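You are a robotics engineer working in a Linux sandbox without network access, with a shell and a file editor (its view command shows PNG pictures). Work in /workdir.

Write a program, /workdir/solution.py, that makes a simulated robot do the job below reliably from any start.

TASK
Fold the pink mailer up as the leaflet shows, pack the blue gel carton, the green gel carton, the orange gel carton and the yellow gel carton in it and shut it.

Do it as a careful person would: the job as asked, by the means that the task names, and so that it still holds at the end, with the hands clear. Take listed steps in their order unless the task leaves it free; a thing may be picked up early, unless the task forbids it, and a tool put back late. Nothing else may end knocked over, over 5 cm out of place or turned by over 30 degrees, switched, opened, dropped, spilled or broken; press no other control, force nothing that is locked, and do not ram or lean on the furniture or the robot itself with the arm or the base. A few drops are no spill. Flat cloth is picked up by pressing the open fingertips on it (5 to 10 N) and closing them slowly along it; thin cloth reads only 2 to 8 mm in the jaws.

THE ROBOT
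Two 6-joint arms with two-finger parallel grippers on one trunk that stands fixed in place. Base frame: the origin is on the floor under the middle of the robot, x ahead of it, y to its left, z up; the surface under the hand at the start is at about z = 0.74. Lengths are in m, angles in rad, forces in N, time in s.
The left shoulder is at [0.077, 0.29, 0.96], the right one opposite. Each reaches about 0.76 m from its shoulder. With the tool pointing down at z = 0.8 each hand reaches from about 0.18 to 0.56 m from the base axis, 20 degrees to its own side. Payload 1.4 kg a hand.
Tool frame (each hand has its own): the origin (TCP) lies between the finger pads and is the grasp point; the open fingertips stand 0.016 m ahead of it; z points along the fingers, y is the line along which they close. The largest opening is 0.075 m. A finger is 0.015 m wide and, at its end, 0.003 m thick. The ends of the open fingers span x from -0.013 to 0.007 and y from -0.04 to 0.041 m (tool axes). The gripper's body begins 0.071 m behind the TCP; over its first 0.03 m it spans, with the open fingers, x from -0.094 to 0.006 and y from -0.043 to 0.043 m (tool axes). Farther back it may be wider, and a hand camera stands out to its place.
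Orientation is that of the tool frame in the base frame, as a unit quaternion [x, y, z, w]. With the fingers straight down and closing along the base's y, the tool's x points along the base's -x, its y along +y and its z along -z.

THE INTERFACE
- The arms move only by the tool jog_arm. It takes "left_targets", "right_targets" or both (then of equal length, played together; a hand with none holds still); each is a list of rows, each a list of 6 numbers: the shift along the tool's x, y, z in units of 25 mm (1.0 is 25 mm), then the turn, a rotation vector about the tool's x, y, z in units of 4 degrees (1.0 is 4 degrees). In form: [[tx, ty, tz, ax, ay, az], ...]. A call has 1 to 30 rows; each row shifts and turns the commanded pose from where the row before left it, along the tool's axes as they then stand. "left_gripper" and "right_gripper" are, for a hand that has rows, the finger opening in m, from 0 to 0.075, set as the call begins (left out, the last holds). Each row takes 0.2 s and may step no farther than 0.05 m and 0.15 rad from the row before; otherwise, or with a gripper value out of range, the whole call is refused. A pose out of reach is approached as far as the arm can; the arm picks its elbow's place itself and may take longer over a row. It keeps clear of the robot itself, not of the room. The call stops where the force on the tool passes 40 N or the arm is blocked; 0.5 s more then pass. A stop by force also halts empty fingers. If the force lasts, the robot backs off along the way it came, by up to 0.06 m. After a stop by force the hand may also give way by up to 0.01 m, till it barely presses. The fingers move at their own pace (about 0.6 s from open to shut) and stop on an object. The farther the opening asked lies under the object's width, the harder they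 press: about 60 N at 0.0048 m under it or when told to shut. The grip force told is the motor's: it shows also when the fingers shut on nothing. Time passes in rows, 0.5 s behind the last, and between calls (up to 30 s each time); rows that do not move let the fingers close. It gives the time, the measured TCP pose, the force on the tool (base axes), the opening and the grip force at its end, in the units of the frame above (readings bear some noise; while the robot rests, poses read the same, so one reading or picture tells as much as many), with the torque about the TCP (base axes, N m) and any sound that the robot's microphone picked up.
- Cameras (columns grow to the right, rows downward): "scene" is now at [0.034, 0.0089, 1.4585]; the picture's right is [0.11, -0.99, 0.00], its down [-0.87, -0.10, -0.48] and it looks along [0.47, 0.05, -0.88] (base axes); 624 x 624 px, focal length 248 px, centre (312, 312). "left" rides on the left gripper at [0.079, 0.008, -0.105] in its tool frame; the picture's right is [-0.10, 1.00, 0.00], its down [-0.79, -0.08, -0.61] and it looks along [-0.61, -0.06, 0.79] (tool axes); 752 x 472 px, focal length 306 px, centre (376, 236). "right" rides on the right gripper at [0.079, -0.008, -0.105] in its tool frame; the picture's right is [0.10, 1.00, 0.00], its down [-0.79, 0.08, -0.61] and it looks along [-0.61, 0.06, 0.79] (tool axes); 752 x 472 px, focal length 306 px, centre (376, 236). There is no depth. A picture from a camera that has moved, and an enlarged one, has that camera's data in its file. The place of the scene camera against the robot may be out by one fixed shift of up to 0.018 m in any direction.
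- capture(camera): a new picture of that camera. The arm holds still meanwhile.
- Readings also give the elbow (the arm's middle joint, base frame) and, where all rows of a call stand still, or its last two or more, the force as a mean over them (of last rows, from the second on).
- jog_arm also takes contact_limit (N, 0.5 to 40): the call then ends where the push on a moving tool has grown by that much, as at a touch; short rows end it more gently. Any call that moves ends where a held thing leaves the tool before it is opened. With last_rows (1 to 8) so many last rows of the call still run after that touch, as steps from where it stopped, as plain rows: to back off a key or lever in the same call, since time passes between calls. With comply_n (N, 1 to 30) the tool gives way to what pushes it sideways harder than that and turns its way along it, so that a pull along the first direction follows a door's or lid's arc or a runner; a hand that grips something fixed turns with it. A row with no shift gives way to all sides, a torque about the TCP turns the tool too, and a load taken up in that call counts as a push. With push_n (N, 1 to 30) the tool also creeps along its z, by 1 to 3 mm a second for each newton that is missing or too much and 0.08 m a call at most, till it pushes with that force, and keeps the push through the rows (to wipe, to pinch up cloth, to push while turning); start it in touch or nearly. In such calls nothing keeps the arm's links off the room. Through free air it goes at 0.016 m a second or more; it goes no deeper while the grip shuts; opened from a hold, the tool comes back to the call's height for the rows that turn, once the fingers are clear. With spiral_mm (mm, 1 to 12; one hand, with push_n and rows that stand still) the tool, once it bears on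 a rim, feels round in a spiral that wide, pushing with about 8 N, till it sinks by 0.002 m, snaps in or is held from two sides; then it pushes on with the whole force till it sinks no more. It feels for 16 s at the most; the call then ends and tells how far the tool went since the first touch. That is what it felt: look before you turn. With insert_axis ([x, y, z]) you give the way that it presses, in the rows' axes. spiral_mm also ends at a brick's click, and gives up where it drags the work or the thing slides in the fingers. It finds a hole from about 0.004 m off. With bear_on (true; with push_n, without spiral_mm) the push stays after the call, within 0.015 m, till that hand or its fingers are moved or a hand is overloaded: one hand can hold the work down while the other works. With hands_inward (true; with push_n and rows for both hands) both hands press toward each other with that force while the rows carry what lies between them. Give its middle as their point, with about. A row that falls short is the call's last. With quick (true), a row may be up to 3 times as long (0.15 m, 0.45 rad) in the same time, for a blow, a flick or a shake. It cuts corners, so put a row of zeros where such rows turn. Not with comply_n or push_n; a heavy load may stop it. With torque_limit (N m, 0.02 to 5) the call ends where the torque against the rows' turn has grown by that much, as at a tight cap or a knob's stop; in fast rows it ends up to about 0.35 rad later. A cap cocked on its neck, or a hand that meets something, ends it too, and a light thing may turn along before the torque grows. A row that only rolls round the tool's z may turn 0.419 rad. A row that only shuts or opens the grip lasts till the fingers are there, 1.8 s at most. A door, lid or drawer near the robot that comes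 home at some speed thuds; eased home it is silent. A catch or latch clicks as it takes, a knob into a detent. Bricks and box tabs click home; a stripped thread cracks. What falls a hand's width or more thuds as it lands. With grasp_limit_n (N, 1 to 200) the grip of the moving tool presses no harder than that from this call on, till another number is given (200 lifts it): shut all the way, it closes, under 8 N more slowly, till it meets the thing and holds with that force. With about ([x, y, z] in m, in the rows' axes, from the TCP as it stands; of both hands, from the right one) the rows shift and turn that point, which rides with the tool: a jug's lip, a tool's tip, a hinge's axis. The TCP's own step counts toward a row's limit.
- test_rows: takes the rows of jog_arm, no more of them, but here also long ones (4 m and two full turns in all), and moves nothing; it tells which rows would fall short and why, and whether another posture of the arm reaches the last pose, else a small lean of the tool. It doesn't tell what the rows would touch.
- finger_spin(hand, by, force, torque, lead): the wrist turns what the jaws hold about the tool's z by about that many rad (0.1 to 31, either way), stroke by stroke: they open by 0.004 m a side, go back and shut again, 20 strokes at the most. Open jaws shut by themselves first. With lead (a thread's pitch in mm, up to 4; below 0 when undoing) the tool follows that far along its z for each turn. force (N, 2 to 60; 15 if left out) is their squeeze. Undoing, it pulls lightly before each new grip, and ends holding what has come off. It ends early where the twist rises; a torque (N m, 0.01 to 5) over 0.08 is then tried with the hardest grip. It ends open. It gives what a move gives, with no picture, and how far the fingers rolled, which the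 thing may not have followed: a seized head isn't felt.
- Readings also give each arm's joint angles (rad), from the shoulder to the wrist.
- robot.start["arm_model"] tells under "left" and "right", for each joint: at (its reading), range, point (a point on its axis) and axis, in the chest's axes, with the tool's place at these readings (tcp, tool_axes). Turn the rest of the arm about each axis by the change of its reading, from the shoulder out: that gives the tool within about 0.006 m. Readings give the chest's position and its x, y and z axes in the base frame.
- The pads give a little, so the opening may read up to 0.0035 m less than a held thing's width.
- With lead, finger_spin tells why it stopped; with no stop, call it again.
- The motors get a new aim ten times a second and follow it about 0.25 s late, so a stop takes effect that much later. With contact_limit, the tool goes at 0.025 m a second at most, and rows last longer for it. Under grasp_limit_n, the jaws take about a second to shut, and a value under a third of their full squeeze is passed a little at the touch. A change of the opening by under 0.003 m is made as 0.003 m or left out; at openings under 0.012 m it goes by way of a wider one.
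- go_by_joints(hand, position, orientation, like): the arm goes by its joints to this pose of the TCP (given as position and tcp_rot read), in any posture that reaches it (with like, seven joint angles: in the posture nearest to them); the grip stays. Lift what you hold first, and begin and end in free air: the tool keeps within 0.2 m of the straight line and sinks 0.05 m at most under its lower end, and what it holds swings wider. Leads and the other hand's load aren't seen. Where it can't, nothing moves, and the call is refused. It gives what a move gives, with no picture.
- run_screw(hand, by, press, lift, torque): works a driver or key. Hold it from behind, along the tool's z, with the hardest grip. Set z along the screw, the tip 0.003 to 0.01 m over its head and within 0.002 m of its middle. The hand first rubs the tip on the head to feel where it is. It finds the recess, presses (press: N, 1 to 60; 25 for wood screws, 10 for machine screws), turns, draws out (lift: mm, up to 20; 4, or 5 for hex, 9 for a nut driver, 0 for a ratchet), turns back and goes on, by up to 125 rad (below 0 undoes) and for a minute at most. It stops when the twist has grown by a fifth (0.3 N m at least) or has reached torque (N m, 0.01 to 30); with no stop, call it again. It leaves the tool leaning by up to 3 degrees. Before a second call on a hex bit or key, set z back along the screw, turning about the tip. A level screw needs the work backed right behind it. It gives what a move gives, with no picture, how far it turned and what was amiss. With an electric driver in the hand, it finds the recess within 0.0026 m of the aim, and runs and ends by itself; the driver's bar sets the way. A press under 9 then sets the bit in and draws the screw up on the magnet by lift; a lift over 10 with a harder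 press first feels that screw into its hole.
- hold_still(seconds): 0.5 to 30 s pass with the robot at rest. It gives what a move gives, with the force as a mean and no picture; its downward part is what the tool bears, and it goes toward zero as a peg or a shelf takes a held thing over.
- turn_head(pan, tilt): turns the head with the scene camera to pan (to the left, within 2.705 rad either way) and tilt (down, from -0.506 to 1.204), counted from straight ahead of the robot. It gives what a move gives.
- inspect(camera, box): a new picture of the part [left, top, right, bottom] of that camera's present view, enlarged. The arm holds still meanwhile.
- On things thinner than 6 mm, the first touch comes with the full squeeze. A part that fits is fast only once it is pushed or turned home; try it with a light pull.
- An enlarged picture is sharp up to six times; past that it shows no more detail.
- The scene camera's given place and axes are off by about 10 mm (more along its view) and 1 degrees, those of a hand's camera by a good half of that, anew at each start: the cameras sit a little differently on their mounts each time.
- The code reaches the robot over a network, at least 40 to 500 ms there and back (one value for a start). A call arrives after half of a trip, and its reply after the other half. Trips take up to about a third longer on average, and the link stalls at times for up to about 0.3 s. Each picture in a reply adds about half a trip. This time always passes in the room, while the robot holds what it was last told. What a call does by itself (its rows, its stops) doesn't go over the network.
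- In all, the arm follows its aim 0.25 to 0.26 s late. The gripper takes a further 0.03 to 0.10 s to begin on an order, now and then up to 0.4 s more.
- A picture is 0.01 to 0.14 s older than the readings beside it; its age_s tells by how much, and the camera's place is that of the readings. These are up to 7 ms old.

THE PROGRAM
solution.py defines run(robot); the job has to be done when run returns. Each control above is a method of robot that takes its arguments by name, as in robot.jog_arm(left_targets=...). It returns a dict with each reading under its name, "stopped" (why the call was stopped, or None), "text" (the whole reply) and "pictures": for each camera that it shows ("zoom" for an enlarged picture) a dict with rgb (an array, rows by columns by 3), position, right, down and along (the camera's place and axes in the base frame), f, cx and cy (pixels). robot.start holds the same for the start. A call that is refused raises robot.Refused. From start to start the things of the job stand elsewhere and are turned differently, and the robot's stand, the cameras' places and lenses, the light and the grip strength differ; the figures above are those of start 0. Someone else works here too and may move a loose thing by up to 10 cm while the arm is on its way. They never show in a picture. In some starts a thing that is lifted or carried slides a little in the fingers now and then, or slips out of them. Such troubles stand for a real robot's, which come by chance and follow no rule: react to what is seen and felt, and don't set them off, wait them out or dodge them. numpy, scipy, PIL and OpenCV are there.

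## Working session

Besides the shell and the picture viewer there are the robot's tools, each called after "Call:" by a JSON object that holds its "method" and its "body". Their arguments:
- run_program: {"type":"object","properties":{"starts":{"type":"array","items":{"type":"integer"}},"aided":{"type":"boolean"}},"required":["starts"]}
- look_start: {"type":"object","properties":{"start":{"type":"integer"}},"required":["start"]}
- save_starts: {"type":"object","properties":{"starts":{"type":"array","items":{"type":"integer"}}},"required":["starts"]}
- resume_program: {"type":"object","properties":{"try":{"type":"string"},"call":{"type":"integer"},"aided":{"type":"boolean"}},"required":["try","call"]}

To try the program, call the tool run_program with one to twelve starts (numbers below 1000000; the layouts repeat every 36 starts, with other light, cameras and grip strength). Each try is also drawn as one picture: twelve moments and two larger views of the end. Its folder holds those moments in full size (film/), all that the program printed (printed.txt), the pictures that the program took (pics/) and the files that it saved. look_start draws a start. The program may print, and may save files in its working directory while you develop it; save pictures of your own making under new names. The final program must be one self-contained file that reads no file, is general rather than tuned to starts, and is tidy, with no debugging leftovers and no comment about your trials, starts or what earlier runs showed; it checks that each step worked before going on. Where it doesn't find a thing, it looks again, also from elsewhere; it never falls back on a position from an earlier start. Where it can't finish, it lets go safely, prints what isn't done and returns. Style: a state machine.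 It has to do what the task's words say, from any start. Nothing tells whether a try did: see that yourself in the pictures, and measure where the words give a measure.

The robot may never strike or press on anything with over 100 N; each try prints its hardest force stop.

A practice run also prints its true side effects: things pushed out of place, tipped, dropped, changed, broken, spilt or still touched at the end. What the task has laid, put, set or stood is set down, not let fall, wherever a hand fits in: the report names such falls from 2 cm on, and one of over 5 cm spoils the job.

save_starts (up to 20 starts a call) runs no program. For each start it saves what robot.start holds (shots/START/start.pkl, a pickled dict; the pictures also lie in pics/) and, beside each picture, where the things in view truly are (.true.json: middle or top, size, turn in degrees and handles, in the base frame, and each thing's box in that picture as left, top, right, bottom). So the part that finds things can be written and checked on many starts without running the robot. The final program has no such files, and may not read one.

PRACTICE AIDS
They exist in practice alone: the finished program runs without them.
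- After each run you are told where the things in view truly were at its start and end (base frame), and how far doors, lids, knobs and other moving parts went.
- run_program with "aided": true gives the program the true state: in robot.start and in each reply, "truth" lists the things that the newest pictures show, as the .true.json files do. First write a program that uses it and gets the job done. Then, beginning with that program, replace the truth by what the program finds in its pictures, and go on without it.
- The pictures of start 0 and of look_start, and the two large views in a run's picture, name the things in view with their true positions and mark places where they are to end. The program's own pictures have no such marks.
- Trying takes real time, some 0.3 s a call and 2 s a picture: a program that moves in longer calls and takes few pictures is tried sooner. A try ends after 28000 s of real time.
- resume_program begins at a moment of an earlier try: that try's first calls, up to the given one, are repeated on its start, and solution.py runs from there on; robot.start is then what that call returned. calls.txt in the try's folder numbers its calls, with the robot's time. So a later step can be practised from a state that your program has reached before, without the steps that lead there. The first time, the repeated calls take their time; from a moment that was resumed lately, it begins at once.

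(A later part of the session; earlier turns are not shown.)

```bash
cd /workdir && cat src/40_motion.py && cat src/58_planner.py
```

```text
# ---------------------------------------------------------------- moving the arms

FLEX_PER_NM = np.array([0, 0, 0, 0.6, 0.6, 0.6]) * DEG
MOST_BIAS = np.array([0.06, 0.06, 0.06, 0.12, 0.12, 0.08])
STICTION = np.array([0.26, 0.70, 0.44, 0.41, 0.44, 0.40]) * DEG


class Arm:
    """One arm. Postures are true joint angles: the readings corrected by what its camera has shown."""

    def __init__(self, name, side):
        self.name, self.side = name, side
        self.offsets = np.zeros(6)
        self.reading = self.mount = self.command = self.aim = self.load = None
        self.gap = self.opening = 75.0
        self.lean, self.bias = np.zeros(6), np.zeros(6)

    def read(self, reply):
        angles = reply[self.name + '_joint angles']
        self.reading = np.array([-self.side * angles[0], angles[1], angles[3], angles[4],
                                 self.side * (angles[5] - np.pi / 2), -self.side * angles[6]])
        self.gap = 1000 * reply[self.name + '_finger_gap']

    def true(self, reading):
        return reading + self.offsets - FLEX_PER_NM * gravity_load(reading)

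    def as_read(self, q):
        return q - self.offsets + FLEX_PER_NM * gravity_load(q)

    @property
    def q(self):
        return self.true(self.reading)

    @property
    def pose(self):
        return tool_pose(self.q, self.side)

    @property
    def lag(self):
        """From where the fingertips are to where they are meant to be."""
        tcp, axes = tool_pose(self.aim, self.side)
        return tcp + axes @ TIP - self.point()

    def point(self, spot=TIP):
        tcp, axes = self.pose
        return tcp + axes @ spot

    def posture(self, point, axes, spot=TIP):
        """The posture that brings a spot of the tool to a point."""
        return joints_for(point - apply(axes, spot), axes, self.side)

    def balls(self):
        return arm_balls(self.q, self.side, self.gap)

    def camera(self, q):
        """The place and axes of the hand's camera in some postures."""
        tcp, axes = tool_pose(q, self.side)
        return tcp + axes @ self.mount[0], axes @ self.mount[1]

    def commands(self, path, force=None, spot=TIP):
        """Commands that take the soft, sticking joints along a path while a spot of the tool pushes with a force."""
        leans = []
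        for step in np.diff(np.vstack([self.aim, path]), axis=0):
            self.lean = np.clip(self.lean + step / (0.08 * DEG), -1, 1)
            leans.append(self.lean)
        self.aim = path[-1]
        commands = self.as_read(path) + STICTION * np.array(leans) + self.bias
        if force is not None:
            rates = spot_rates(path, self.side, np.reshape(spot, (-1, 1, 3)))
            commands = commands + apply(rates, np.asarray(force, float)) / STIFFNESS
        return commands

    def correct(self):
        """Push harder toward where the arm is meant to be, up to a limit."""
        error = self.aim - self.q
        self.bias = np.clip(self.bias + error - np.clip(error, -0.1 * DEG, 0.1 * DEG), -MOST_BIAS, MOST_BIAS)

    def rows_to(self, commands):
        """Rows of jog_arm that lead from the present command through the given ones."""
        places, axes = tool_pose(np.vstack([self.command, commands]), self.side)
        back = np.swapaxes(axes[:-1], 1, 2)
        return np.c_[apply(back, np.diff(places, axis=0)) / 25, turn_vector(back @ axes[1:]) / (4 * DEG)].tolist()


class Body:
    """Both arms and the link to the robot."""

    def __init__(self, robot):
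        self.robot = robot
        self.arms = self.left, self.right = Arm('left', 1), Arm('right', -1)
        self.heard = ''
        self.log = []  #DBG
        self.take(robot.start)
        for arm in self.arms:
            arm.command, arm.aim = arm.reading, arm.q

    def other(self, arm):
        return self.arms[arm is self.left]

    def take(self, reply):
        self.reply = reply
        self.heard += reply.get('heard') or ''
        for arm in self.arms:
            arm.read(reply)
            self.log.append((arm.name, arm.command, arm.reading, reply['t'], reply.get('stopped')))  #DBG

    def anchor(self, arm, reading):
        """Give the arm an absolute command, so that the rows start from a known pose."""
        tcp, axes = tool_pose(reading, arm.side)
        self.take(self.robot.go_by_joints(hand=arm.name, position=(tcp / 1000).tolist(),
                                          orientation=Rotation.from_matrix(axes).as_quat().tolist()))
        arm.command, arm.aim, arm.lean = reading, arm.true(reading), np.zeros(6)

    def move(self, arm, path, force=None, spot=TIP, **options):
        self.send({arm: arm.commands(np.atleast_2d(path), force, spot)}, **options)

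    def wait(self, seconds):
        self.take(self.robot.hold_still(seconds=seconds))

    def settle(self, arm, tolerance=0.7):
        """Nudge a free arm until its readings are where it is meant to be."""
        for _ in range(4):
            error = arm.aim - arm.q
            if np.linalg.norm(error * JOINT_REACH) < 1.5 * tolerance:
                break
            wrong = abs(error * JOINT_REACH) > tolerance / 2
            lean = np.where(wrong, np.sign(error), arm.lean)
            step = wrong * error + 0.85 * STICTION * (lean - arm.lean)
            arm.lean = lean
            self.send({arm: np.array([arm.command + step] * 2)})

    def send(self, commands, **options):
        """Play joint commands (one a row) for one or both arms."""
        count = max(map(len, commands.values()))
        commands = {arm: rows[np.minimum(np.arange(count), len(rows) - 1)] for arm, rows in commands.items()}
        sizes = np.max([np.linalg.norm(np.reshape(arm.rows_to(rows), (-1, 2, 3)), axis=2).max(1)
                        for arm, rows in commands.items()], axis=0)
        clock = np.r_[0, np.cumsum(np.floor(sizes / 1.8) + 1)]
        ticks = np.arange(1, clock[-1] + 1)
        commands = {arm: np.stack([np.interp(ticks, clock, column) for column in np.vstack([arm.command, rows]).T], 1)
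                    for arm, rows in commands.items()}
        for first in range(0, len(ticks), 30):
            call, parts = dict(options), {arm: rows[first:first + 30] for arm, rows in commands.items()}
            for arm, part in parts.items():
                call[arm.name + '_targets'], call[arm.name + '_gripper'] = arm.rows_to(part), arm.opening / 1000
                arm.command = part[-1]
            self.take(self.robot.jog_arm(**call))
            stopped = self.reply['stopped']
            if stopped and 'left the tool' in stopped and all(arm.load is None for arm in commands):
                row = first + int(re.search(r'row (\d+)', stopped)[1]) - 1
                rest = {arm: commands[arm][row:] if arm in commands else arm.command[None] for arm in self.arms}
                for arm in self.arms:
                    arm.command = arm.reading
                return self.send(rest, **options)
            if stopped or 'short by' in self.reply['text']:
                for arm in self.arms if stopped else commands:
                    arm.command, arm.aim = arm.reading, arm.q
                raise Trouble(f"the arm was stopped: {stopped or self.reply['text']}")


def timed(path, scene, side, gap):
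    """Postures along a path, one for each row; the rows are the shorter, the nearer the arm is to something."""
    fine = np.vstack([path[0]] + [joint_line(a, b, 5.0) for a, b in zip(path, path[1:])])
    step = np.clip(0.5 * minimum_filter1d(scene.room(fine[1:], side, gap, 80.0), 15), 9.0, 40.0)
    places, axes = tool_pose(fine, side)
    turns = np.linalg.norm(turn_vector(np.swapaxes(axes[:-1], 1, 2) @ axes[1:]), axis=1)
    cost = np.maximum(np.linalg.norm(np.diff(places, axis=0), axis=1) / step, turns / np.minimum(0.11, step / 150))
    clock = np.r_[0, np.cumsum(cost + 1e-9)]
    ticks = np.linspace(0, clock[-1], int(clock[-1]) + 2)[1:]
    return np.stack([np.interp(ticks, clock, column) for column in fine.T], 1)


def straight(corners, side, step, turn_step=3 * DEG):
    """Postures, one for each row, that take the fingertips along straight lines through some postures.

    Also gives for each how many corners lie behind it.
    """
    tcp, axes = tool_pose(np.asarray(corners), side)
    tips, turns = tcp + axes @ TIP, turn_vector(np.swapaxes(axes[:-1], 1, 2) @ axes[1:])
    rows = np.maximum(np.linalg.norm(np.diff(tips, axis=0), axis=1) / step, np.linalg.norm(turns, axis=1) / turn_step)
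    clock = np.r_[0, np.cumsum(rows + 1e-6)]
    progress = np.interp(np.linspace(0, clock[-1], int(clock[-1]) + 2)[1:], clock, np.arange(len(tips)))
    k = np.minimum(progress.astype(int), len(turns) - 1)
    share = (progress - k)[:, None]
    axes = axes[k] @ turn(turns[k] * share)
    path = joints_for(tips[k] + share * (tips[k + 1] - tips[k]) - axes @ TIP, axes, side)
    return np.where(np.isnan(path), np.asarray(corners)[k + 1], path), progress


def between(values, progress):
    values = np.asarray(values, float)
    return np.stack([np.interp(progress, np.arange(len(values)), column) for column in values.T], -1)
# ---------------------------------------------------------------- choosing plans, and places for the mailer
# A pose of the mailer is x, y and its heading; the last counts as the arc that a point of the lid goes.

POSE_SCALE = np.array([1.0, 1.0, 150.0])
POSE_STEP = np.array([20.0, 20.0, 10 * DEG])
POSES = np.array([260.0, -160.0, -130 * DEG]) + POSE_STEP * np.moveaxis(np.indices((14, 28, 15)), 0, -1)
HOME = np.array([390.0, 60.0, -90 * DEG])
GOOD_PLAN, POOR_PLAN = 0.3, 0.9
TOW_SCALE = np.array([1.0, 1.0, 450.0])
TOW_SPOTS = [('base', 0, 45), ('base', 0, -20), ('front', 0, -98), ('lid', 0, 170), ('tuck', 0, 285)] + [
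    (part if part == 'base' else f'{name} {part}', side * u, v) for side, name in SIDES.items() for part, u, v in (
        ('base', 55, 10), ('outer', 140, 0), ('inner', 208, 0), ('front ear', 135, -95), ('back ear', 135, 95), ('wing', 122, 205))]
AREAS = np.array([cv2.contourArea(panel.outline[:, :2].astype('f4')) for panel in PANELS.values()])


def pose_of(mailer):
    return np.array([*mailer.place[:2], (mailer.heading + 1.5 * np.pi) % (2 * np.pi) - 1.5 * np.pi])


def pose_distance(a, b):
    return np.linalg.norm((a - b) * POSE_SCALE, axis=-1)


def plan_cost(plans):
    return sum(plan.cost for plan in plans) if plans else np.inf


def best_plans(options, mailer, table):
    """The cheapest plans, for the working arm and any holding one, among some choices; None if none can be done."""
    best = None
    for work, hold in options:
        for side in SIDES:
            plans = solve_pair(work, hold, mailer, side, table) if hold else (work.solve(mailer, side, table),)
            if plans and plans[0] and plan_cost(plans) < plan_cost(best):
                best = plans
    return best


def mailer_room(mailer, table, poses):
    """How far the card would be from other things, and its base from dropping off the table, in some poses."""
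    origins, axes = frames_of(at_origin({**mailer.angles, 'back': mailer.angles['back'] * (mailer.angles['back'] > TIPPING)}))
    edge = (origins[EDGE_PANEL] + apply(axes[EDGE_PANEL], EDGE_POINT))[EDGE_IS_CUT][::3]
    points = np.vstack([CUBE[::2] * (75, 25, 0), edge]) @ np.swapaxes(about(2, poses[..., 2]), -1, -2) + poses[..., None, :] * (1, 1, 0)
    balls = np.concatenate([points, np.zeros(points.shape[:-1] + (1,))], -1).astype('f4')
    return np.minimum(table.room(balls[..., 4:, :]).min(-1), table.support(points[..., :4, :]).min(-1))


def towed(mailer, name, spot, shift):
    """The poses that the mailer goes through while a spot of a panel is drawn along a line.

    It trails like a cart, the less so, the wider the panel is that the finger presses on the table.
    """
    middles = np.array([mailer.point(each, panel.middle)[:2] @ (1, 1j) for each, panel in PANELS.items()])
    radii, centre = np.array([panel.radius for panel in PANELS.values()]), np.average(middles, weights=AREAS)
    spread = np.average(abs(middles - centre) ** 2 + radii ** 2 / 3, weights=AREAS) + 6 * PANELS[name].radius ** 2
    spot, step, angles = spot[:2] @ (1, 1j), shift @ (1, 1j) / 8, [0.0]
    for _ in range(8):
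        lever = (spot - centre) * np.exp(1j * angles[-1])
        angles.append(angles[-1] + (lever.conjugate() * step).imag / (abs(lever) ** 2 + spread))
    places = spot + step * np.arange(9) + (mailer.place[:2] @ (1, 1j) - spot) * np.exp(1j * np.array(angles))
    return np.c_[places.real, places.imag, pose_of(mailer)[2] + angles]


class Route:
    """The ways by which the mailer can be slid to other poses."""

    STEPS = np.moveaxis(np.indices((3, 3, 3)), 0, -1).reshape(-1, 3)

    def __init__(self, mailer, table, empty):
        self.mailer, self.table, self.start, self.empty = mailer, table, pose_of(mailer), empty
        self.pinches = mailer.angles['front'] > STANDING
        self.grip = pinch_drag(mailer.angles) if self.pinches else press_drag(mailer.angles, UP * (TABLE + BOARD))
        self.room, self.least = mailer_room(mailer, table, POSES), min(mailer_room(mailer, table, self.start) - 1, 4)
        toll = 1 + np.maximum(15 - self.room, 0) ** 2 / 20 + 1e3 * (self.room < self.least - 8)
        away = pose_distance(POSES, self.start)
        self.length = self.direct = np.where(away < away.min() + 15, away * toll, np.inf)
        strides = pose_distance(POSE_STEP * (self.STEPS - 1), 0)[:, None, None, None] * toll
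        for _ in range(45):
            padded = np.pad(self.length, 1, constant_values=np.inf)
            tries = np.array([padded[tuple(map(slice, step, step + toll.shape))] for step in self.STEPS]) + strides
            self.length = tries.min(0)
        tries[13] = np.inf
        self.back = self.STEPS[tries.argmin(0)] - 1

    def goals(self):
        """The cells that can be reached, those near the usual place of work first."""
        cells = np.argwhere((self.room > 8) & (self.length < 3000))
        remoteness = (pose_distance(POSES, HOME) + 0.2 * self.length + 4 * np.maximum(20 - self.room, 0))[tuple(cells.T)]
        order = np.argsort(remoteness)
        return list(zip(map(tuple, cells[order]), remoteness[order]))

    def poses_to(self, cell):
        corners = [POSES[cell]]
        while self.length[cell] < self.direct[cell]:
            cell = tuple(cell + self.back[cell])
            corners.append(POSES[cell])
        poses = [self.start]
        while corners:
            for index, corner in enumerate(corners):
                line = np.linspace(poses[-1], corner, 2 + int(pose_distance(poses[-1], corner) / 12))[1:]
                if index == len(corners) - 1 or mailer_room(self.mailer, self.table, line).min() >= self.least:
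                    break
            poses, corners = poses + list(line), corners[:index]
        return [Mailer.lying(*pose, self.mailer.angles) for pose in poses]

    def slide(self, mailers, grip):
        """A plan to keep a grip on the mailer through some poses, or None."""
        above, at, held = grip
        track = Track([above, at] + [held] * len(mailers) + [at, above])
        plans = single_plan([track], mailers[:1] * 2 + mailers + mailers[-1:] * 2, self.table)
        return plans[0] if plan_cost(plans) < POOR_PLAN else None

    def tow(self, goal):
        """A plan to draw the mailer by a pressed spot as near to a pose as can be, and where it then lies; or None."""
        mailer, options = self.mailer, []
        for name, u, v in TOW_SPOTS:
            spot = mailer.point(name, (u, v, BOARD / 2))
            if abs(corners_of(mailer)[NAMES.index(name), :, 2] - TABLE).max() < 4:
                fit = least_squares(lambda shift: (towed(mailer, name, spot, shift)[-1] - goal) * TOW_SCALE, (0, 0), bounds=(-170, 170))
                poses = towed(mailer, name, spot, fit.x)
                if mailer_room(mailer, self.table, poses).min() >= self.least - 2:
                    options.append((np.linalg.norm(fit.fun) + 0.1 * np.linalg.norm(fit.x), spot, fit.x, poses[-1]))
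        for left, spot, shift, end in sorted(options, key=lambda option: option[0]):
            if left < 0.75 * np.linalg.norm((goal - self.start) * TOW_SCALE):
                line = [Mailer.lying(*(self.start + (*part, 0)), mailer.angles) for part in np.linspace(0 * shift, shift, 6)]
                plan = self.slide(line, press_drag(mailer.angles, (spot - mailer.place * (1, 1, 0)) @ mailer.axes))
                if plan:
                    return plan, Mailer.lying(*end, mailer.angles)
        return None

    def drag(self, cell):
        """A plan to slide the mailer toward a cell as far as one arm can in one go, and where it then lies."""
        mailers = self.poses_to(cell)
        counts = np.unique(np.ceil(np.linspace(0, len(mailers), 7)[1:]).astype(int).clip(2))[::-1]
        for count in counts if self.pinches else ():
            plan = self.slide(mailers[:count], self.grip)
            if plan:
                return plan, mailers[count - 1]
        for count in counts if self.empty else ():
            found = self.tow(pose_of(mailers[count - 1]))
            if found:
                return found
        raise Trouble('no way to slide the mailer')

    def find_place(self, cost_at, most=80):
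        """The cell in which the mailer lies best by some measure of cost, and that cost."""
        best, tried = (np.inf, None, np.inf), {}
        for coarse in (True, False):
            for cell, remoteness in self.goals():
                if remoteness / 500 + 0.1 > best[0] or len(tried) > most + 25 * (not coarse):
                    break
                near = [cost for other, cost in tried.items() if pose_distance(POSES[other], POSES[cell]) < 45]
                if cell not in tried and (not near if coarse else min(near, default=np.inf) < best[2] + 0.2):
                    mailer = Mailer.lying(*POSES[cell], self.mailer.angles)
                    tried[cell] = cost_at(mailer)
                    if tried[cell] + remoteness / 500 < best[0] and self.slide([mailer], self.grip):
                        best = tried[cell] + remoteness / 500, cell, tried[cell]
        return best[1:]


def snug(block):
    """A carton as it counts when the fingers work beside it."""
    return Block(block.middle, CARTON - (0, 5, 3), block.heading)


def handy_spots(mailer, table, carton):
    """Ways to lay a carton on the free table near the mailer, the shortest moves first."""
    x, y, heading = combinations(np.arange(300, 561, 40.0), np.arange(-320, 441, 40.0), np.arange(-90, 90, 30) * DEG)
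    middles = np.c_[x, y, np.full(len(x), TABLE + CARTON[2] / 2)]
    balls = placed(CARTON_BALLS, middles, about(2, heading))
    good = np.flatnonzero((table.room(balls).min(1) > 25) & (table.support(balls).min(1) > 30)
                          & (np.min([mailer.distance(name, middles) for name in PANELS], axis=0) > 85))
    order = np.argsort(np.linalg.norm(middles[good] - carton.middle, axis=1) + 2 * abs(x[good] - 380) + 60 * abs(heading[good]))
    return [Block(middles[k], CARTON, heading[k]) for k in good[order]]


def single_plan(tracks, mailer, table):
    return best_plans([(track, None) for track in tracks], mailer, table)


def pick_cost(mailer, table, carton):
    return plan_cost(single_plan([Track(carton_stations(mailer, carton, *FETCH_GRIPS)[0])], mailer, table))


def packing_cost(mailer, table, place):
    """How ill the mailer lies for packing the cartons that are left."""
    bare = table.holding({})
    costs = [plan_cost(single_plan([pack_track(mailer, carton, place)], mailer, bare)) for carton in table.cartons.values()]
    costs = [cost if cost < GOOD_PLAN else min(cost, pick_cost(mailer, bare, carton) + 0.25, 2.0)
             for cost, carton in zip(costs, table.cartons.values())]
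    return (np.mean(costs) + max(costs)) / 2 + 2 * (abs(pose_of(mailer) - HOME) > (70, 150, 25 * DEG)).any()


def nudges(mailer, table, colour, carton):
    """Ways to draw a carton toward the robot without taking it: what it would then cost to take, the kind, the colour and a plan."""
    for kind, make, axis in (('pull', pull_track, 0), ('rake', rake_track, 1)):
        track = make(mailer, carton, np.sign(((HOME[0], 0, 0) - carton.middle) @ carton.axes[:, axis]))
        goal = track.facts['goal']
        plans = single_plan([track], mailer, table) if table.room(placed(CARTON_BALLS, goal.middle + UP * 15, goal.axes)).min() > -9 else None
        yield plan_cost(plans) + min(pick_cost(mailer, table, goal), 2.0), kind, colour, plans


def carton_plan(mailer, table, place):
    """What to do next for a place in the mailer: pack a carton, or fetch, pull or rake one nearer. Gives that, its colour and a plan."""
    cartons = sorted(table.cartons.items(), key=lambda item: min(np.linalg.norm(item[1].middle - arm_base(side)) for side in SIDES))
    beside = {colour: table.holding({other: snug(block) for other, block in cartons if other != colour}) for colour, _ in cartons}
    found = [('pack', colour, single_plan([pack_track(mailer, carton, place)], mailer, beside[colour])) for colour, carton in cartons]

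    def least():
        return min(plan_cost(plans) for *_, plans in found)

    for colour, carton in cartons:
        if least() > GOOD_PLAN and pick_cost(mailer, beside[colour], carton) < least():
            handy = (spot for spot in handy_spots(mailer, beside[colour], carton)[:150]
                     if plan_cost(single_plan([pack_track(mailer, spot, place)], mailer, beside[colour])) < GOOD_PLAN)
            for spot, _ in zip(handy, range(12)):
                tracks = [fetch_track(mailer, carton, spot, end) for end in (0, np.pi)]
                found.append(('fetch', colour, single_plan(tracks, mailer, beside[colour])))
                if least() < GOOD_PLAN:
                    break
    if least() > POOR_PLAN:
        found += [min((nudge for colour, carton in cartons for nudge in nudges(mailer, beside[colour], colour, carton)),
                      key=lambda nudge: nudge[0])[1:]]
    kind, colour, plans = min(found, key=lambda each: plan_cost(each[2]) + 0.15 * (each[0] != 'pack'))
    if not plans:
        raise Trouble('no carton can be reached')
    return kind, colour, plans[0]
```

```bash
cd /workdir && grep -A9 "^== pry front" runs/078_start1/notes.txt | grep -v check | cut -c1-130 | head -24; for s in 4 5 7 8 9; do echo $s; grep -A9 "^== pry front" runs/078_start$s/notes.txt | grep -E "tip|shut|roll" | cut -c1-130; done; sed -n 1,75p src/37_moves.py
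```

```text
== pry front (middle) L 0.3 t336
   tip [ 60.  -96.    1.4] z [ 2.6  0.4 -9.7] x [-9.7  0.1 -2.6]
 shut    l c168 gap 54.0 lag -2 -9 -1 rot -1 0 -1 F 1 -2 -26 |  | mv 0 0 0 
 roll    l c169 gap 50.4 lag -4 -5 -3 rot -1 1 -0 F -1 -1 -16 |  | mv -1 -1 0 
 off     l c172 gap 56.9 lag -1 -3 -0 rot -1 1 -0 F 0 1 1 |  | mv 0 0 0 
## c174 pry front (middle) L 0.3 -> F=0 | (318,118,69) moved 0 d0.00
== pry front (middle) L 0.3 t379
   tip [ 60.  -96.    1.4] z [ 2.6  0.4 -9.7] x [-9.7  0.1 -2.6]
 shut    l c188 gap 55.2 lag 0 -8 -1 rot -1 -0 -1 F 0 -2 -26 |  | mv 0 0 0 
 roll    l c189 gap 51.6 lag -2 -4 -2 rot -1 0 -0 F -1 -1 -16 |  | mv -1 -0 0 
 off     l c192 gap 58.1 lag -1 -2 -0 rot -1 0 -0 F -0 1 0 |  | mv -1 -0 0 
## c194 pry front (middle) L 0.3 -> F=0 | (318,118,69) moved 0 d0.00
== pry front (middle) L 0.3 t423
   tip [ 60.  -96.    1.4] z [ 2.6  0.4 -9.7] x [-9.7  0.1 -2.6]
 shut    l c208 gap 53.8 lag -3 -8 -2 rot -1 0 -1 F 0 -2 -25 |  | mv -0 -0 0 
 roll    l c209 gap 50.4 lag -3 -4 -3 rot -1 1 -0 F -1 -1 -16 |  | mv 0 -1 0 
 off     l c212 gap 56.6 lag -1 -3 -0 rot -1 1 -0 F 0 1 0 |  | mv -0 -0 0 
## c214 pry front (middle) L 0.3 -> F=0 | (318,118,69) moved 0 d0.00
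== pry front (middle) L 0.3 t464
   tip [ 60.  -96.    1.4] z [ 2.6  0.4 -9.7] x [-9.7  0.1 -2.6]
 shut    l c228 gap 54.7 lag -3 -8 -2 rot -1 0 -1 F 1 -2 -26 |  | mv -0 -0 0 
 roll    l c229 gap 51.1 lag -3 -4 -2 rot -1 1 -0 F -1 -1 -17 |  | mv -0 -0 0 
 off     l c232 gap 57.6 lag -1 -2 -0 rot -1 0 -0 F -0 1 0 |  | mv -0 -0 0 
## c234 pry front (middle) L 0.3 -> F=2 | (317,119,69) moved 0 d0.00
4
   tip [ 60.  -96.    1.4] z [ 2.6  0.4 -9.7] x [-9.7  0.1 -2.6]
 shut    l c263 gap 58.9 lag -2 -6 -1 rot -1 1 -1 F 1 -3 -25 |  | mv -0 -1 -1 
 roll    l c264 gap 58.9 lag -0 -4 -1 rot -0 0 -0 F -0 -2 -17 | F=14 | mv -0 -1 -1 
 roll    l c265 gap 58.9 lag 1 -1 -1 rot 0 0 -1 F -0 -0 -14 | F=31 | mv -0 -1 -1 
 roll    l c266 gap 56.6 lag 1 -1 -1 rot 0 -0 -1 F -0 1 -12 | F=46 | mv -0 -1 -1 
5
   tip [ 90.  -96.    1.4] z [ 2.6  0.4 -9.7] x [-9.7  0.1 -2.6]
 shut    l c129 gap 57.4 lag -3 -4 -3 rot -0 0 -0 F 0 -3 -25 |  | mv 0 -1 1 
 roll    l c130 gap 57.4 lag -3 -3 -3 rot 0 1 -0 F -0 -2 -17 | F=15 | mv 0 -1 1 
 roll    l c131 gap 57.2 lag -1 -0 -3 rot 1 -0 0 F -1 1 -12 | F=31 | mv 0 -1 1 
 roll    l c132 gap 57.1 lag 0 -0 -3 rot 1 -0 -0 F -1 1 -11 | F=46 | mv 0 -1 1 
7
   tip [-90.  -96.    1.4] z [ 2.6  0.4 -9.7] x [-9.7  0.1 -2.6]
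 shut    l c123 gap 57.4 lag -3 -8 -1 rot -1 1 -0 F 1 -2 -26 |  | mv -0 -1 1 
 roll    l c124 gap 57.4 lag -2 -5 -1 rot -0 1 -1 F -0 -2 -18 | F=14 | mv -0 -1 1 
 roll    l c125 gap 57.4 lag -2 -2 -2 rot 1 1 -1 F 0 -1 -14 | F=30 | mv -0 -1 1 
 roll    l c126 gap 54.3 lag -2 -2 -2 rot 0 1 -1 F 0 1 -12 | F=45 | mv -0 -1 1 
8
   tip [-30.  -96.    0.7] z [ 1.3  0.4 -9.9] x [-9.9  0.1 -1.3]
 shut    l c131 gap 65.9 lag -4 -4 -0 rot -1 1 -0 F 0 -3 -26 |  | mv -0 -1 1 
 roll    l c132 gap 65.2 lag -3 -2 -1 rot 1 1 -0 F 0 -3 -18 | F=14 | mv -0 -1 1 
 roll    l c133 gap 59.0 lag -2 -2 -1 rot 1 1 -1 F 1 -0 -13 | F=30 | mv -0 -1 1 
 roll    l c134 gap 58.3 lag -2 -1 -2 rot 0 0 -1 F 1 0 -12 | F=46 | mv -0 -1 1 
9
   tip [ 90.  -96.    0.7] z [ 1.3  0.4 -9.9] x [-9.9  0.1 -1.3]
 shut    l c149 gap 63.6 lag -2 -3 -0 rot -1 0 -0 F 0 -3 -27 |  | mv 0 0 1 
 roll    l c150 gap 60.0 lag -1 -3 -1 rot 0 1 -0 F 0 -3 -18 | F=14 | mv 0 0 1 
 roll    l c151 gap 58.8 lag -0 -1 -1 rot 1 0 -1 F 0 -1 -14 | F=31 | mv 0 0 1 
 roll    l c152 gap 58.8 lag -0 -0 -2 rot 1 -0 -1 F 0 1 -12 | F=46 | mv 0 0 1 
# ---------------------------------------------------------------- the tracks of the single folds

OVERFOLD, STANDING = 140 * DEG, 60 * DEG
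TIPPING = 24 * DEG  # while the back wall is folded less than this, the lid may outweigh the base and tip it up
HOLD_PRESS, CINCH_PRESS, SEAT_PRESS, DRAG_PRESS = 18.0, 11.0, 15.0, 8.0
DOWNWARD = GRID[(GRID[:, 2, 2] < -0.45) & (np.arange(len(GRID)) % 2 == 0)]
FINGER_BACK = np.array([-30.0, 0.0, -16.0])
CREASE = 1.3
PRY_BACK, PINCH_DEPTH = 4.0, 18.0


def kept(angle):
    """The angle that a crease springs back to from a fold."""
    return 0.64 * (angle - 10 * DEG)


def combinations(*choices):
    return [column.ravel() for column in np.meshgrid(*choices, indexing='ij')]


def tip_reach(axes, normal):
    """How far a fingertip stands out from its middle in some direction."""
    x, y, z = np.moveaxis(normal @ axes, -1, 0)
    return (5.0 * abs(x) + 1.5 * abs(y) + 1.5 * (1 + z))[..., None]


def on_outside(mailer, name, flat, axes):
    """Where the shut fingertips are when they lie at a point behind a panel and the fingers touch its face or edge.

    Also gives how far the tips then stand off the panel.
    """
    panel, balls = PANELS[name], hand_balls(0, FINE_FINGER)[:2 * len(FINE_FINGER)]
    local = np.reshape(flat, (-1, 1, 3)) + (balls[:, :3] - TIP) @ np.swapaxes(mailer.frames[name][1].T @ axes, -1, -2)
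    beyond = np.maximum((local @ panel.normals.T - panel.offsets).max(-1), 0)
    radii = balls[:, 3]
    depth = np.where(beyond < radii, local[..., 2] + np.sqrt(np.maximum(radii ** 2 - beyond ** 2, 0)), 0).max(-1)
    return mailer.point(name, flat - np.multiply.outer(depth + BOARD / 2, UP)), depth


def panel_spot(name, out, along):
    """The flat point of a panel that lies so far out from its crease and at that place along it."""
    panel = PANELS[name]
    return panel.hinge + np.multiply.outer(out, panel.outward) + np.multiply.outer(along, abs(panel.axis))


def jaw_axes(closing, pointing, sign, lean):
    """Tools that close along a line and, from pointing one way, lean about that line."""
    y = np.multiply.outer(sign, closing)
    z = np.multiply.outer(np.cos(lean), pointing) + np.multiply.outer(np.sin(lean), np.cross(closing, pointing))
    return np.stack([np.cross(y, z), y, z], -1)


def pry_press(squeeze, roll):
    """How hard the inner finger has to press; less once the rising panel keeps it from sliding."""
    return (squeeze + 2.5) * np.interp(roll, [20 * DEG, 45 * DEG], [1.0, 0.72])


def pry_track(angles, name, length, places, top, squeeze=20.0):
    """One finger presses the parent just behind the crease, the other takes the edge, and the hand rolls over."""
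    mailer, panel, rest = at_origin(angles), PANELS[name], angles.get(name, 0.0)
    sign, lean, along = combinations([1, -1], np.arange(-30, 31, 7.5) * DEG, places)
    axes = jaw_axes(panel.outward, -UP, sign, lean)
    width = length * np.cos(rest) + BOARD / 2 * np.sin(rest) + PRY_BACK
    anchor = panel_spot(name, -PRY_BACK, along) + UP * (TABLE + BOARD + 5.5 * abs(np.sin(lean))[:, None])
    held = [other for other in PANELS if name in (other, PANELS[other].parent) and other != 'lid']

    def station(roll, angle, gap, back=0.0, **more):
        rolled = turn(roll * panel.axis)
        return Station(mailer.folded({name: angle}), anchor + rolled @ (panel.outward * gap / 2 + UP * back),
                       rolled @ axes, gap, held=held, **more)

    level = -BOARD / width if rest < 5 * DEG else 0.0
    stations = [station(level, rest, width + 4, 30 + 2 * length * np.sin(rest), touch=False, cost=8 * lean ** 2),
                station(level, rest, width + 4, 3)]
    inner = np.outer(sign, (0, -width / 2, 0))
```

```bash
cd /workdir && sed -n 75,200p src/37_moves.py
```

```text
    inner = np.outer(sign, (0, -width / 2, 0))
    stations += [station(roll, rest + roll - level, width, force=-UP * pry_press(squeeze, roll), spot=TIP + inner)
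                 for roll in np.linspace(level, top, 6)]
    stations += [station(top, kept(rest + top), width + 4, back, touch=back < 10) for back in (2, 35)]
    return Track(stations, name=name, width=width, inner=inner, top=top, squeeze=squeeze)


def hold_track(shapes, spots, hover=25.0):
    """The shut fingers press on the base while the mailer takes some shapes."""
    axes = np.tile(DOWNWARD, (len(spots), 1, 1))
    tips = np.repeat([(u, v, TABLE + BOARD) for u, v in spots], len(DOWNWARD), 0) + UP * tip_reach(axes, UP)
    pressing = Station(shapes[0], tips, axes, force=-UP * HOLD_PRESS)
    pressing.allow_for(shapes[1:])
    above = [Station(shape, tips + UP * height, axes, touch=False) for shape, height in ((shapes[0], hover), (shapes[-1], 25))]
    return Track([above[0], Station(shapes[0], tips + UP * 2, axes), pressing, above[1]])


def ear_names(side):
    return [f'{SIDES[side]} {wall} ear' for wall in ('front', 'back')]


def cinch_track(angles, side):
    """The slanted backs of the open fingers press on two ears and close, which stands the front and back walls up."""
    mailer, ears, spots = at_origin(angles), ear_names(side), []
    for ear, end in zip(ears, (-1, 1)):
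        edge = np.c_[np.array(EAR_SHAPE[3:5]) * (side, end), (0, 0)]
        spots.append(edge[0] + np.interp(44.0, end * mailer.point(ear, edge)[:, 1], (0, 1)) * (edge[1] - edge[0]))
    upright = {'front': 94 * DEG, 'back': 94 * DEG, **dict.fromkeys(ears, 92 * DEG)}
    sign, lean, swing = combinations([1, -1], np.array([32, 36, 40]) * DEG, np.array([-8, 0, 8]) * DEG)
    stations = []
    for share in np.linspace(0, 1, 6):
        shape = mailer.folded({name: angles[name] + share * (angle - angles[name]) for name, angle in upright.items()})
        near, far = (shape.point(ear, spot) for ear, spot in zip(ears, spots))
        closing = unit((far - near) * (0, 1, 1))
        axes = about(2, swing) @ jaw_axes(closing, unit(closing * closing[2] - UP), sign, sign * lean)
        tips, gap = (near + far) / 2 + axes @ (TIP - FINGER_BACK), min(np.linalg.norm(far - near) - 14, 75.0)
        if not stations:
            stations = [Station(shape, tips + UP * 40, axes, gap, touch=False, cost=10 * (lean - 38 * DEG) ** 2 + 10 * swing ** 2),
                        Station(shape, tips + UP * 10, axes, gap, held=ears)]
        stations.append(Station(shape, tips, axes, gap, held=ears, force=-UP * CINCH_PRESS, spot=FINGER_BACK))
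    return Track(stations + [Station(shape, tips + UP * 45, axes, gap, touch=False)])


def free_track(stations, **facts):
    return Track(stations, GRID_NEIGHBOURS, GRID_STEP_COST, **facts)


def push_station(mailer, name, spot, moments=None, away=0.0, back=0.0, deepest=14.0):
    """The shut fingers touch the outside of a panel and bend some creases, or stand away from it or drawn back."""
    tips, depth = on_outside(mailer, name, spot, GRID)
    force = np.zeros(3)
    if moments:
        rates = [np.cross(mailer.way(crease, PANELS[crease].axis), mailer.point(name, spot) - mailer.point(crease, PANELS[crease].hinge))
                 for crease in moments]
        force = np.linalg.lstsq(rates, list(moments.values()), rcond=None)[0]
        force = force if len(moments) > 1 else mailer.way(name, UP) * (force @ force) / (force @ mailer.way(name, UP) + 1e-9)
    return Station(mailer, tips - away * mailer.way(name, UP) - back * GRID[:, :, 2], GRID, touch=not back, force=force,
                   held=[] if away else [name], cost=0.3 * shortfall(-depth, -0.4 * deepest, -deepest))


def stroke_stations(shapes, name, spots, moments, deepest=14.0):
    """The shut fingers come to a panel, push it through some shapes and go away."""
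    return ([push_station(shapes[0], name, spots[0], away=16.0, back=25.0), push_station(shapes[0], name, spots[0], away=8.0)]
            + [push_station(*each[:1], name, *each[1:], deepest=deepest) for each in zip(shapes, spots, moments)]
            + [push_station(shapes[-1], name, spots[-1], away=10.0, back=25.0)])


def fold_angles(first, last):
    """The angles of a crease on the way to a fold and, in three steps, back to where it then rests."""
    return np.r_[np.linspace(first, last, 2 + int((last - first) / (14 * DEG))), np.linspace(last, kept(last), 4)[1:]]


def crease_moments(name, angles, rest):
    """The moment of a panel's crease while it goes through some angles; it grows no further once the crease gives."""
    outline, panel = PANELS[name].outline, PANELS[name]
    length = np.ptp(outline[abs((outline - panel.hinge) @ panel.outward) < 0.1] @ panel.axis)
    most = np.maximum(np.maximum.accumulate(angles), rest / 0.64 + 10 * DEG)
    return CREASE * length * (angles - kept(most)) / (most - kept(most))


def ear_track(angles, name, last):
    """The shut fingers come in behind an ear, push it over and let it spring back.

    They slide down the ear as it turns inward, which keeps its wall from being pushed over.
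    """
    mailer, wall, folds = at_origin(angles), PANELS[name].parent, fold_angles(angles[name], last)
    heights = np.interp(np.maximum.accumulate(folds), [70 * DEG, 130 * DEG, 150 * DEG], [34.0, 20.0, 16.0])
    spots = panel_spot(name, np.full(len(folds), 52.0), PANELS[wall].outward[1] * (HALF_DEPTH + heights))
    shapes = [mailer.folded({name: angle}) for angle in folds]
    stations = stroke_stations(shapes, name, spots, [{name: moment} for moment in crease_moments(name, folds, angles[name])])
    if wall == 'back':
        for station in stations:
            station.allow_for([station.mailer.folded({wall: angles[wall] + sway * DEG}) for sway in (-8, 8)], [name, wall])
    return free_track(stations)


def stepping(count, steps, reach=1):
    """Neighbours and their costs for ways whose last choice, one of some steps, may change from station to station."""
    index = np.arange(count)[:, None]
    change = np.clip(index % steps + np.arange(-reach, reach + 1), 0, steps - 1) - index % steps
    return index + change, 0.02 * change ** 2


def pinch_ways(name, edges, pointing, slants, bends=(0.0,)):
    """Ways to pinch a panel by its faces, coming in over one of some edge points and bending its crease some more.

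    Gives two functions of the mailer's shape: the fingertips and tools that pinch, and the stations that lead there.
    """
    panel, edges = PANELS[name], np.c_[edges, np.zeros(len(edges))]
    sign, slant, index, bend = combinations([1, -1], slants, np.arange(len(edges)), bends)
    grip = jaw_axes(UP, pointing, sign, slant)

    def pinch(shape, depth=PINCH_DEPTH):
        origin, axes = shape.frames[name]
        bent = axes @ turn(np.multiply.outer(bend, panel.axis))
        return origin + axes @ panel.hinge + apply(bent, edges[index] + depth * grip[:, :, 2] - panel.hinge), bent @ grip

    def lead_in(lying, pinched, cost=0.0):
        axes = pinch(pinched)[1]
        tips = lying.point(name, edges[index]) + PINCH_DEPTH * axes[:, :, 2] + 12 * sign[:, None] * axes[:, :, 1]
        return [Station(lying, tips - 40 * axes[:, :, 2], axes, 42.0, touch=False),
                Station(lying, tips, axes, 42.0, cost=cost)]

    return pinch, lead_in, bend
```

View /workdir/runs/078_start5/film.png

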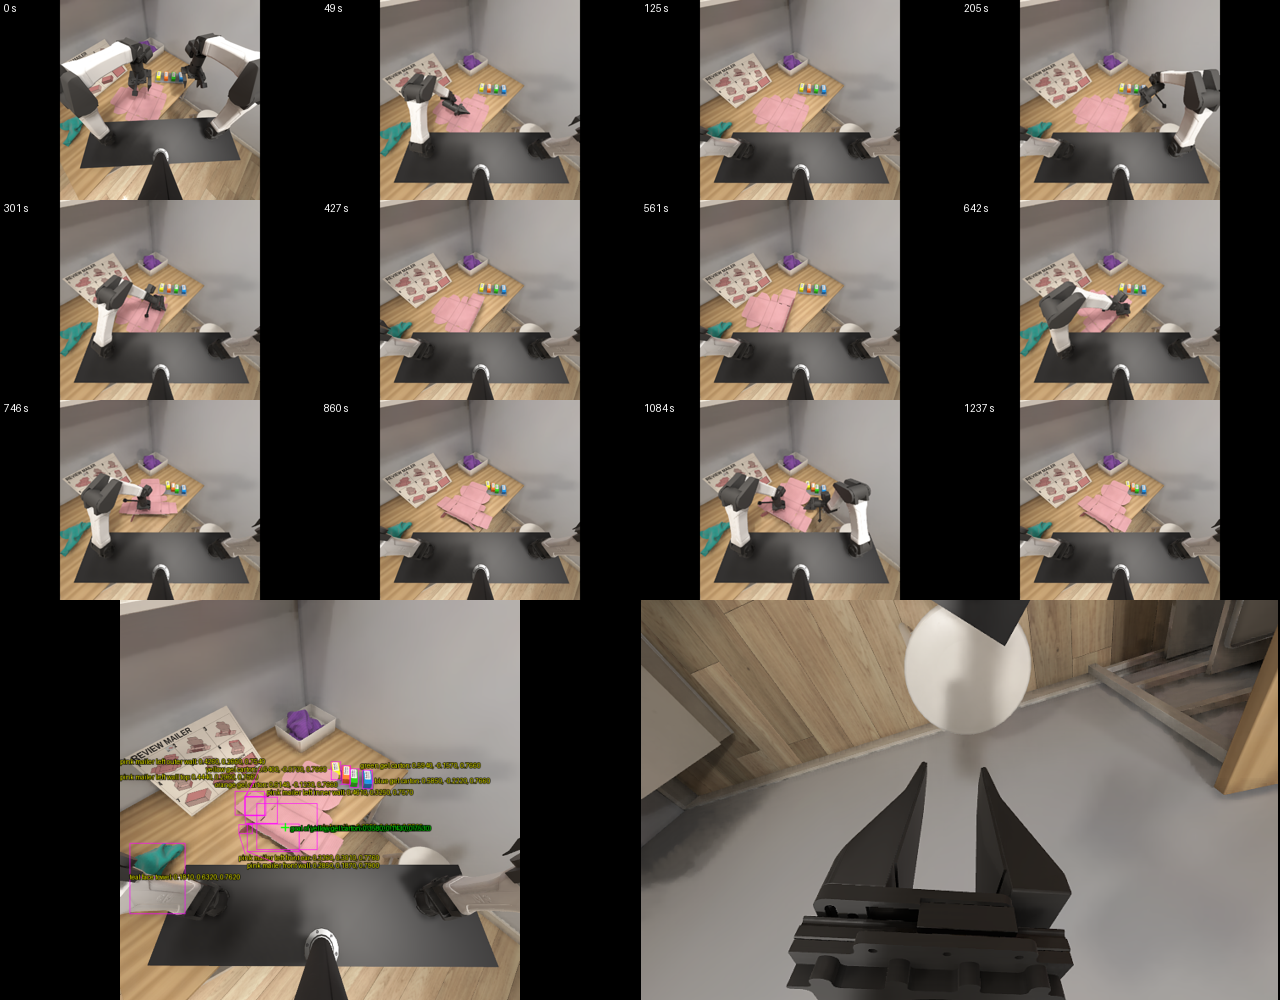

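```bash
cd /workdir && cat src/30_world.py; grep -n "LFE" runs/078_start5/notes.txt | head -5 | cut -c1-170
```

```text
# ---------------------------------------------------------------- room for the arms
# An arm is a set of balls; the fingers, which have to work close to the card, get many small ones.

WANTED_ROOM, LEAST_ROOM = 12.0, 5.0


def finger_balls():
    balls = []
    for z, thickness, count in ((14.5, 3, 3), (11, 3.5, 3), (7, 4.3, 3), (2, 5, 4), (-4, 6.2, 4), (-11, 7.7, 4),
                                (-19, 9.8, 4), (-28, 12.5, 4), (-39, 16, 4), (-52, 21, 4), (-63, 22, 4)):
        back = max(-7 - 1.04 * (16 - z), -92)
        for x in np.linspace(7 - thickness / 2, back + thickness / 2 + 1.5, count):
            balls.append((x, thickness / 2, z, thickness / 2))
    return np.array(balls)


FINE_FINGER = finger_balls()
ROUGH_FINGER = np.array([(0, 2, 10, 8), (-8, 3, -8, 15), (-10, 7, -36, 19), (-42, 7, -36, 17), (-10, 11, -60, 19),
                         (-45, 11, -60, 19), (-76, 11, -60, 17)], float)
PALM = np.array([(x, y, -86, 16) for x in (-78, -55, -32, -10) for y in (-28, 0, 28)]
                + [(-44, 0, -114, 31), (-44, 0, -140, 31), (-44, 0, -168, 37), (86, 0, -118, 23)]
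                + [(x, 0, -126, 12) for x in (0, 20, 40, 60)], float)
# The link, how far along it, how far above it, and the radius.
LINKS = np.array([(0, 0.35, 0, 45), (0, 0.6, 0, 45), (0, 0.82, 0, 48), (1, 0.0, 0, 55), (1, 0.0, 55, 50), (1, 0.25, 30, 55),
                  (1, 0.45, 25, 40), (1, 0.62, 15, 38), (1, 0.8, 8, 36), (2, 0.0, 0, 40), (2, 0.5, 0, 38),
                  (2, 0.1, 35, 38), (2, 0.5, 62, 37), (2, 1.0, 48, 33), (2, 1.0, 72, 37)])


def hand_balls(gap, finger=ROUGH_FINGER):
    """The hand's balls in the tool frame (x, y, z, radius), the fingers' first."""
    finger = finger + (0, gap / 2, 0, 0)
    return np.vstack([finger, finger * (1, -1, 1, 1), PALM])


def placed(balls, tcp, axes):
    middles = tcp[..., None, :] + balls[:, :3] @ np.swapaxes(axes, -1, -2)
    return np.concatenate([middles, np.broadcast_to(balls[:, 3:], middles.shape[:-1] + (1,))], -1).astype('f4')


def link_balls(joints):
    joints, link = np.stack(joints, -2), LINKS[:, 0].astype(int)
    spans = np.diff(joints, axis=-2)
    above = unit(np.cross(spans, np.cross(spans[..., :1, :], spans[..., 1:2, :])))
    middles = joints[..., link, :] + LINKS[:, 1:2] * spans[..., link, :] + LINKS[:, 2:3] * above[..., link, :]
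    return np.concatenate([middles, np.broadcast_to(LINKS[:, 3:], middles.shape[:-1] + (1,))], -1).astype('f4')


def arm_balls(q, side, gap):
    joints, tcp, axes = arm_chain(q, side)
    return np.concatenate([placed(hand_balls(gap), tcp, axes), link_balls(joints)], -2)


def card_room(mailer, balls, wanted, names=PANELS):
    """Free distance of each ball from the named panels and the table, exact up to the wanted one."""
    points, radii = np.ascontiguousarray(balls[..., :3]).reshape(-1, 3), balls[..., 3].ravel()
    result = points[:, 2] - TABLE
    for name in names:
        origin, axes = mailer.frames[name]
        near = np.flatnonzero(abs(points @ axes[:, 2].astype('f4') - np.float32(origin @ axes[:, 2]))
                              < radii + (wanted + BOARD))
        if len(near):
            result[near] = np.minimum(result[near], mailer.distance(name, points[near]))
    return (result - radii).reshape(balls.shape[:-1])


def hand_room(mailer, tcp, axes, gap, wanted, touch=False, held=()):
    """Least free distance of the hand from the card and the table; the fingers may meet the held panels.

    With touch, the distance of a finger's part counts the more, the nearer that part is to the tip.
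    """
    balls = hand_balls(gap, FINE_FINGER)
    fingers = 2 * len(FINE_FINGER)
    room = card_room(mailer, placed(balls[fingers:], tcp, axes), wanted).min(-1)
    free = room > 0
    finger_room = card_room(mailer, placed(balls[:fingers], tcp[free], axes[free]), wanted, PANELS.keys() - set(held))
    if touch:
        share = np.clip((np.linalg.norm(balls[:fingers, ::2] - TIP[::2], axis=1) - 8) / 75, 0, 1)
        least, enough = -1.3 + share * (LEAST_ROOM + 1.3), -0.8 + share * (WANTED_ROOM + 0.8)
        finger_room = LEAST_ROOM + (finger_room - least) * (WANTED_ROOM - LEAST_ROOM) / (enough - least)
    room[free] = np.minimum(room[free], finger_room.min(-1))
    return np.minimum(room, wanted)


def ball_room(balls, others, wanted):
    """Free distance of each ball from a set of other balls, exact up to the wanted one."""
    flat = balls.reshape(-1, 4)
    low, high = (others[:, :3] - others[:, 3:]).min(0), (others[:, :3] + others[:, 3:]).max(0)
    near = np.flatnonzero(np.maximum(low - flat[:, :3], flat[:, :3] - high).max(1) < flat[:, 3] + wanted)
    result = np.full(len(flat), 1e3, 'f4')
    centre = others[0, :3]
    far = others[:, :3] - centre
    for part in np.array_split(near, 1 + len(near) * len(others) // 1000000):
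        own = flat[part, :3] - centre
        squares = (own ** 2).sum(1)[:, None] + (far ** 2).sum(1) - 2 * own @ far.T
        result[part] = (np.sqrt(np.maximum(squares, 0)) - others[:, 3]).min(1, initial=1e3) - flat[part, 3]
    return result.reshape(balls.shape[:-1])


class Block:
    """An upright box that the arms keep away from."""

    def __init__(self, middle, size, heading=0.0):
        self.middle, self.half = np.array(middle, 'f4'), np.array(size, 'f4') / 2
        self.heading, self.axes = heading, about(2, heading).astype('f4')

    def room(self, balls):
        beyond = abs((balls[..., :3] - self.middle) @ self.axes) - self.half
        outside = np.maximum(beyond, 0)
        return np.sqrt(np.einsum('...i,...i', outside, outside)) - balls[..., 3]


TRUNK = [Block((30, 0, 820), (270, 860, 160)), Block((0, 0, 1200), (90, 90, 700)),
         Block((60, 300, 940), (110, 110, 140)), Block((60, -300, 940), (110, 110, 140))]
ARM_GAP = 14.0


def trunk_room(balls):
    return np.min([block.room(balls).min(-1) for block in TRUNK], axis=0)


class Scene:
    """All that one arm has to keep clear of."""

    def __init__(self, mailer, table, other=None, load=None):
        self.mailer, self.table, self.other, self.load = mailer, table, other, load

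    def outer_room(self, q, side, gap, wanted):
        """Least free distance from all but the card and the table's top."""
        balls = arm_balls(q, side, gap)
        room = np.minimum(trunk_room(balls[:, :-len(LINKS)]), self.table.room(balls).min(1))
        if self.other is not None:
            room = np.minimum(room, ball_room(balls, self.other, wanted + ARM_GAP).min(1) - ARM_GAP)
        return room

    def room(self, q, side, gap, wanted):
        """Least free distance of the arm and its load in each posture of q, up to the wanted one."""
        joints, tcp, axes = arm_chain(q, side)
        rest = link_balls(joints)
        room = np.minimum(self.outer_room(q, side, gap, wanted), hand_room(self.mailer, tcp, axes, gap, wanted))
        if self.load is not None:
            load = placed(self.load, tcp, axes)
            rest = np.concatenate([rest, load], 1)
            room = np.min([room, trunk_room(load), self.table.room(load).min(1)], axis=0)
        return np.minimum(room, card_room(self.mailer, rest, wanted).min(1))


JOINT_REACH = np.array([450.0, 500.0, 400.0, 260.0, 190.0, 90.0])


def joint_line(a, b, step=8.0):
    """Postures from a (left out) to b, so close that no part of the arm moves much over step between two."""
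    count = int(np.linalg.norm((b - a) * JOINT_REACH) / step) + 1
    return a + (b - a) * np.arange(1, count + 1)[:, None] / count


def find_path(scene, side, gap, start, goal, room=20.0):
    """Corner postures of a free path between two postures (two trees grown toward each other, then shortened)."""
    ends = np.array([start, goal])
    end_room = scene.room(ends, side, gap, room)

    def free_part(a, b):
        line = joint_line(a, b)
        away = np.linalg.norm((line[:, None] - ends) * JOINT_REACH, axis=-1)
        needed = np.minimum(end_room - 1.5 + 0.1 * away, room - 0.01).min(1)
        blocked = np.flatnonzero(scene.room(line, side, gap, room) < needed)
        return (line, True) if not len(blocked) else (line[:blocked[0]], False)

    def trace(tree, index):
        return [] if index < 0 else trace(tree, tree[1][index]) + [tree[0][index]]

    def grow(tree, target, limit):
        spans = np.linalg.norm((np.array(tree[0]) - target) * JOINT_REACH, axis=1)
        near = int(spans.argmin())
        share = min(1.0, limit / max(spans[near], 1e-6))
        line, whole = free_part(tree[0][near], tree[0][near] + share * (target - tree[0][near]))
        if len(line):
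            tree[0].append(line[-1] if whole else line[len(line) // 2])
            tree[1].append(near)
        return len(line) > 0, whole and share == 1.0

    if free_part(start, goal)[1]:
        return [start, goal]
    random = np.random.default_rng(0)
    trees = ([start], [-1]), ([goal], [-1])
    for attempt in range(3000):
        tree, other = trees[attempt % 2], trees[1 - attempt % 2]
        centre = start + random.random() * (goal - start) if random.random() < 0.6 else tree[0][0]
        spread = random.choice([40, 100, 250]) / np.maximum(JOINT_REACH, 200)
        target = np.clip(centre + spread * random.normal(size=6), JOINT_LOW + 0.03, JOINT_HIGH - 0.03)
        if grow(tree, target, 150)[0] and grow(other, tree[0][-1], 1e9)[1]:
            break
    else:
        raise Trouble('no free path for the arm')
    path = trace(trees[0], len(trees[0][0]) - 1) + trace(trees[1], len(trees[1][0]) - 1)[-2::-1]
    for _ in range(40):
        if len(path) < 3:
            break
        i, j = sorted(random.choice(len(path) - 1, 2, replace=False))
        a, b = (path[k] + random.random() * (path[k + 1] - path[k]) for k in (i, j))
        if free_part(a, b)[1]:
            path = path[:i + 1] + [a, b] + path[j + 1:]
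    return path
23: pinch   l c148 gap 2.5 lag -0 8 1 rot 3 -0 -0 F -0 -0 -2 | F=62 LFE=-4 | mv -1 10 1 
24: at 4    l c149 gap 3.1 lag 1 5 -1 rot 2 -0 0 F -0 -3 -6 | F=85 LFE=-33 | mv -2 10 2 
26: at 8    l c151 gap 19.1 lag 1 -9 17 rot -0 1 0 F 2 3 -5 | LFE=-32 | mv -10 19 8 
28: at 12   l c153 gap 2.3 lag 2 7 8 rot 1 -1 0 F -0 -1 -1 | F=80 LFE=-28 | mv 0 12 2 
43: pinch   l c191 gap 2.5 lag 2 2 2 rot 0 -0 0 F 0 0 1 | F=78 LFE=-26 | mv -1 2 2 
```

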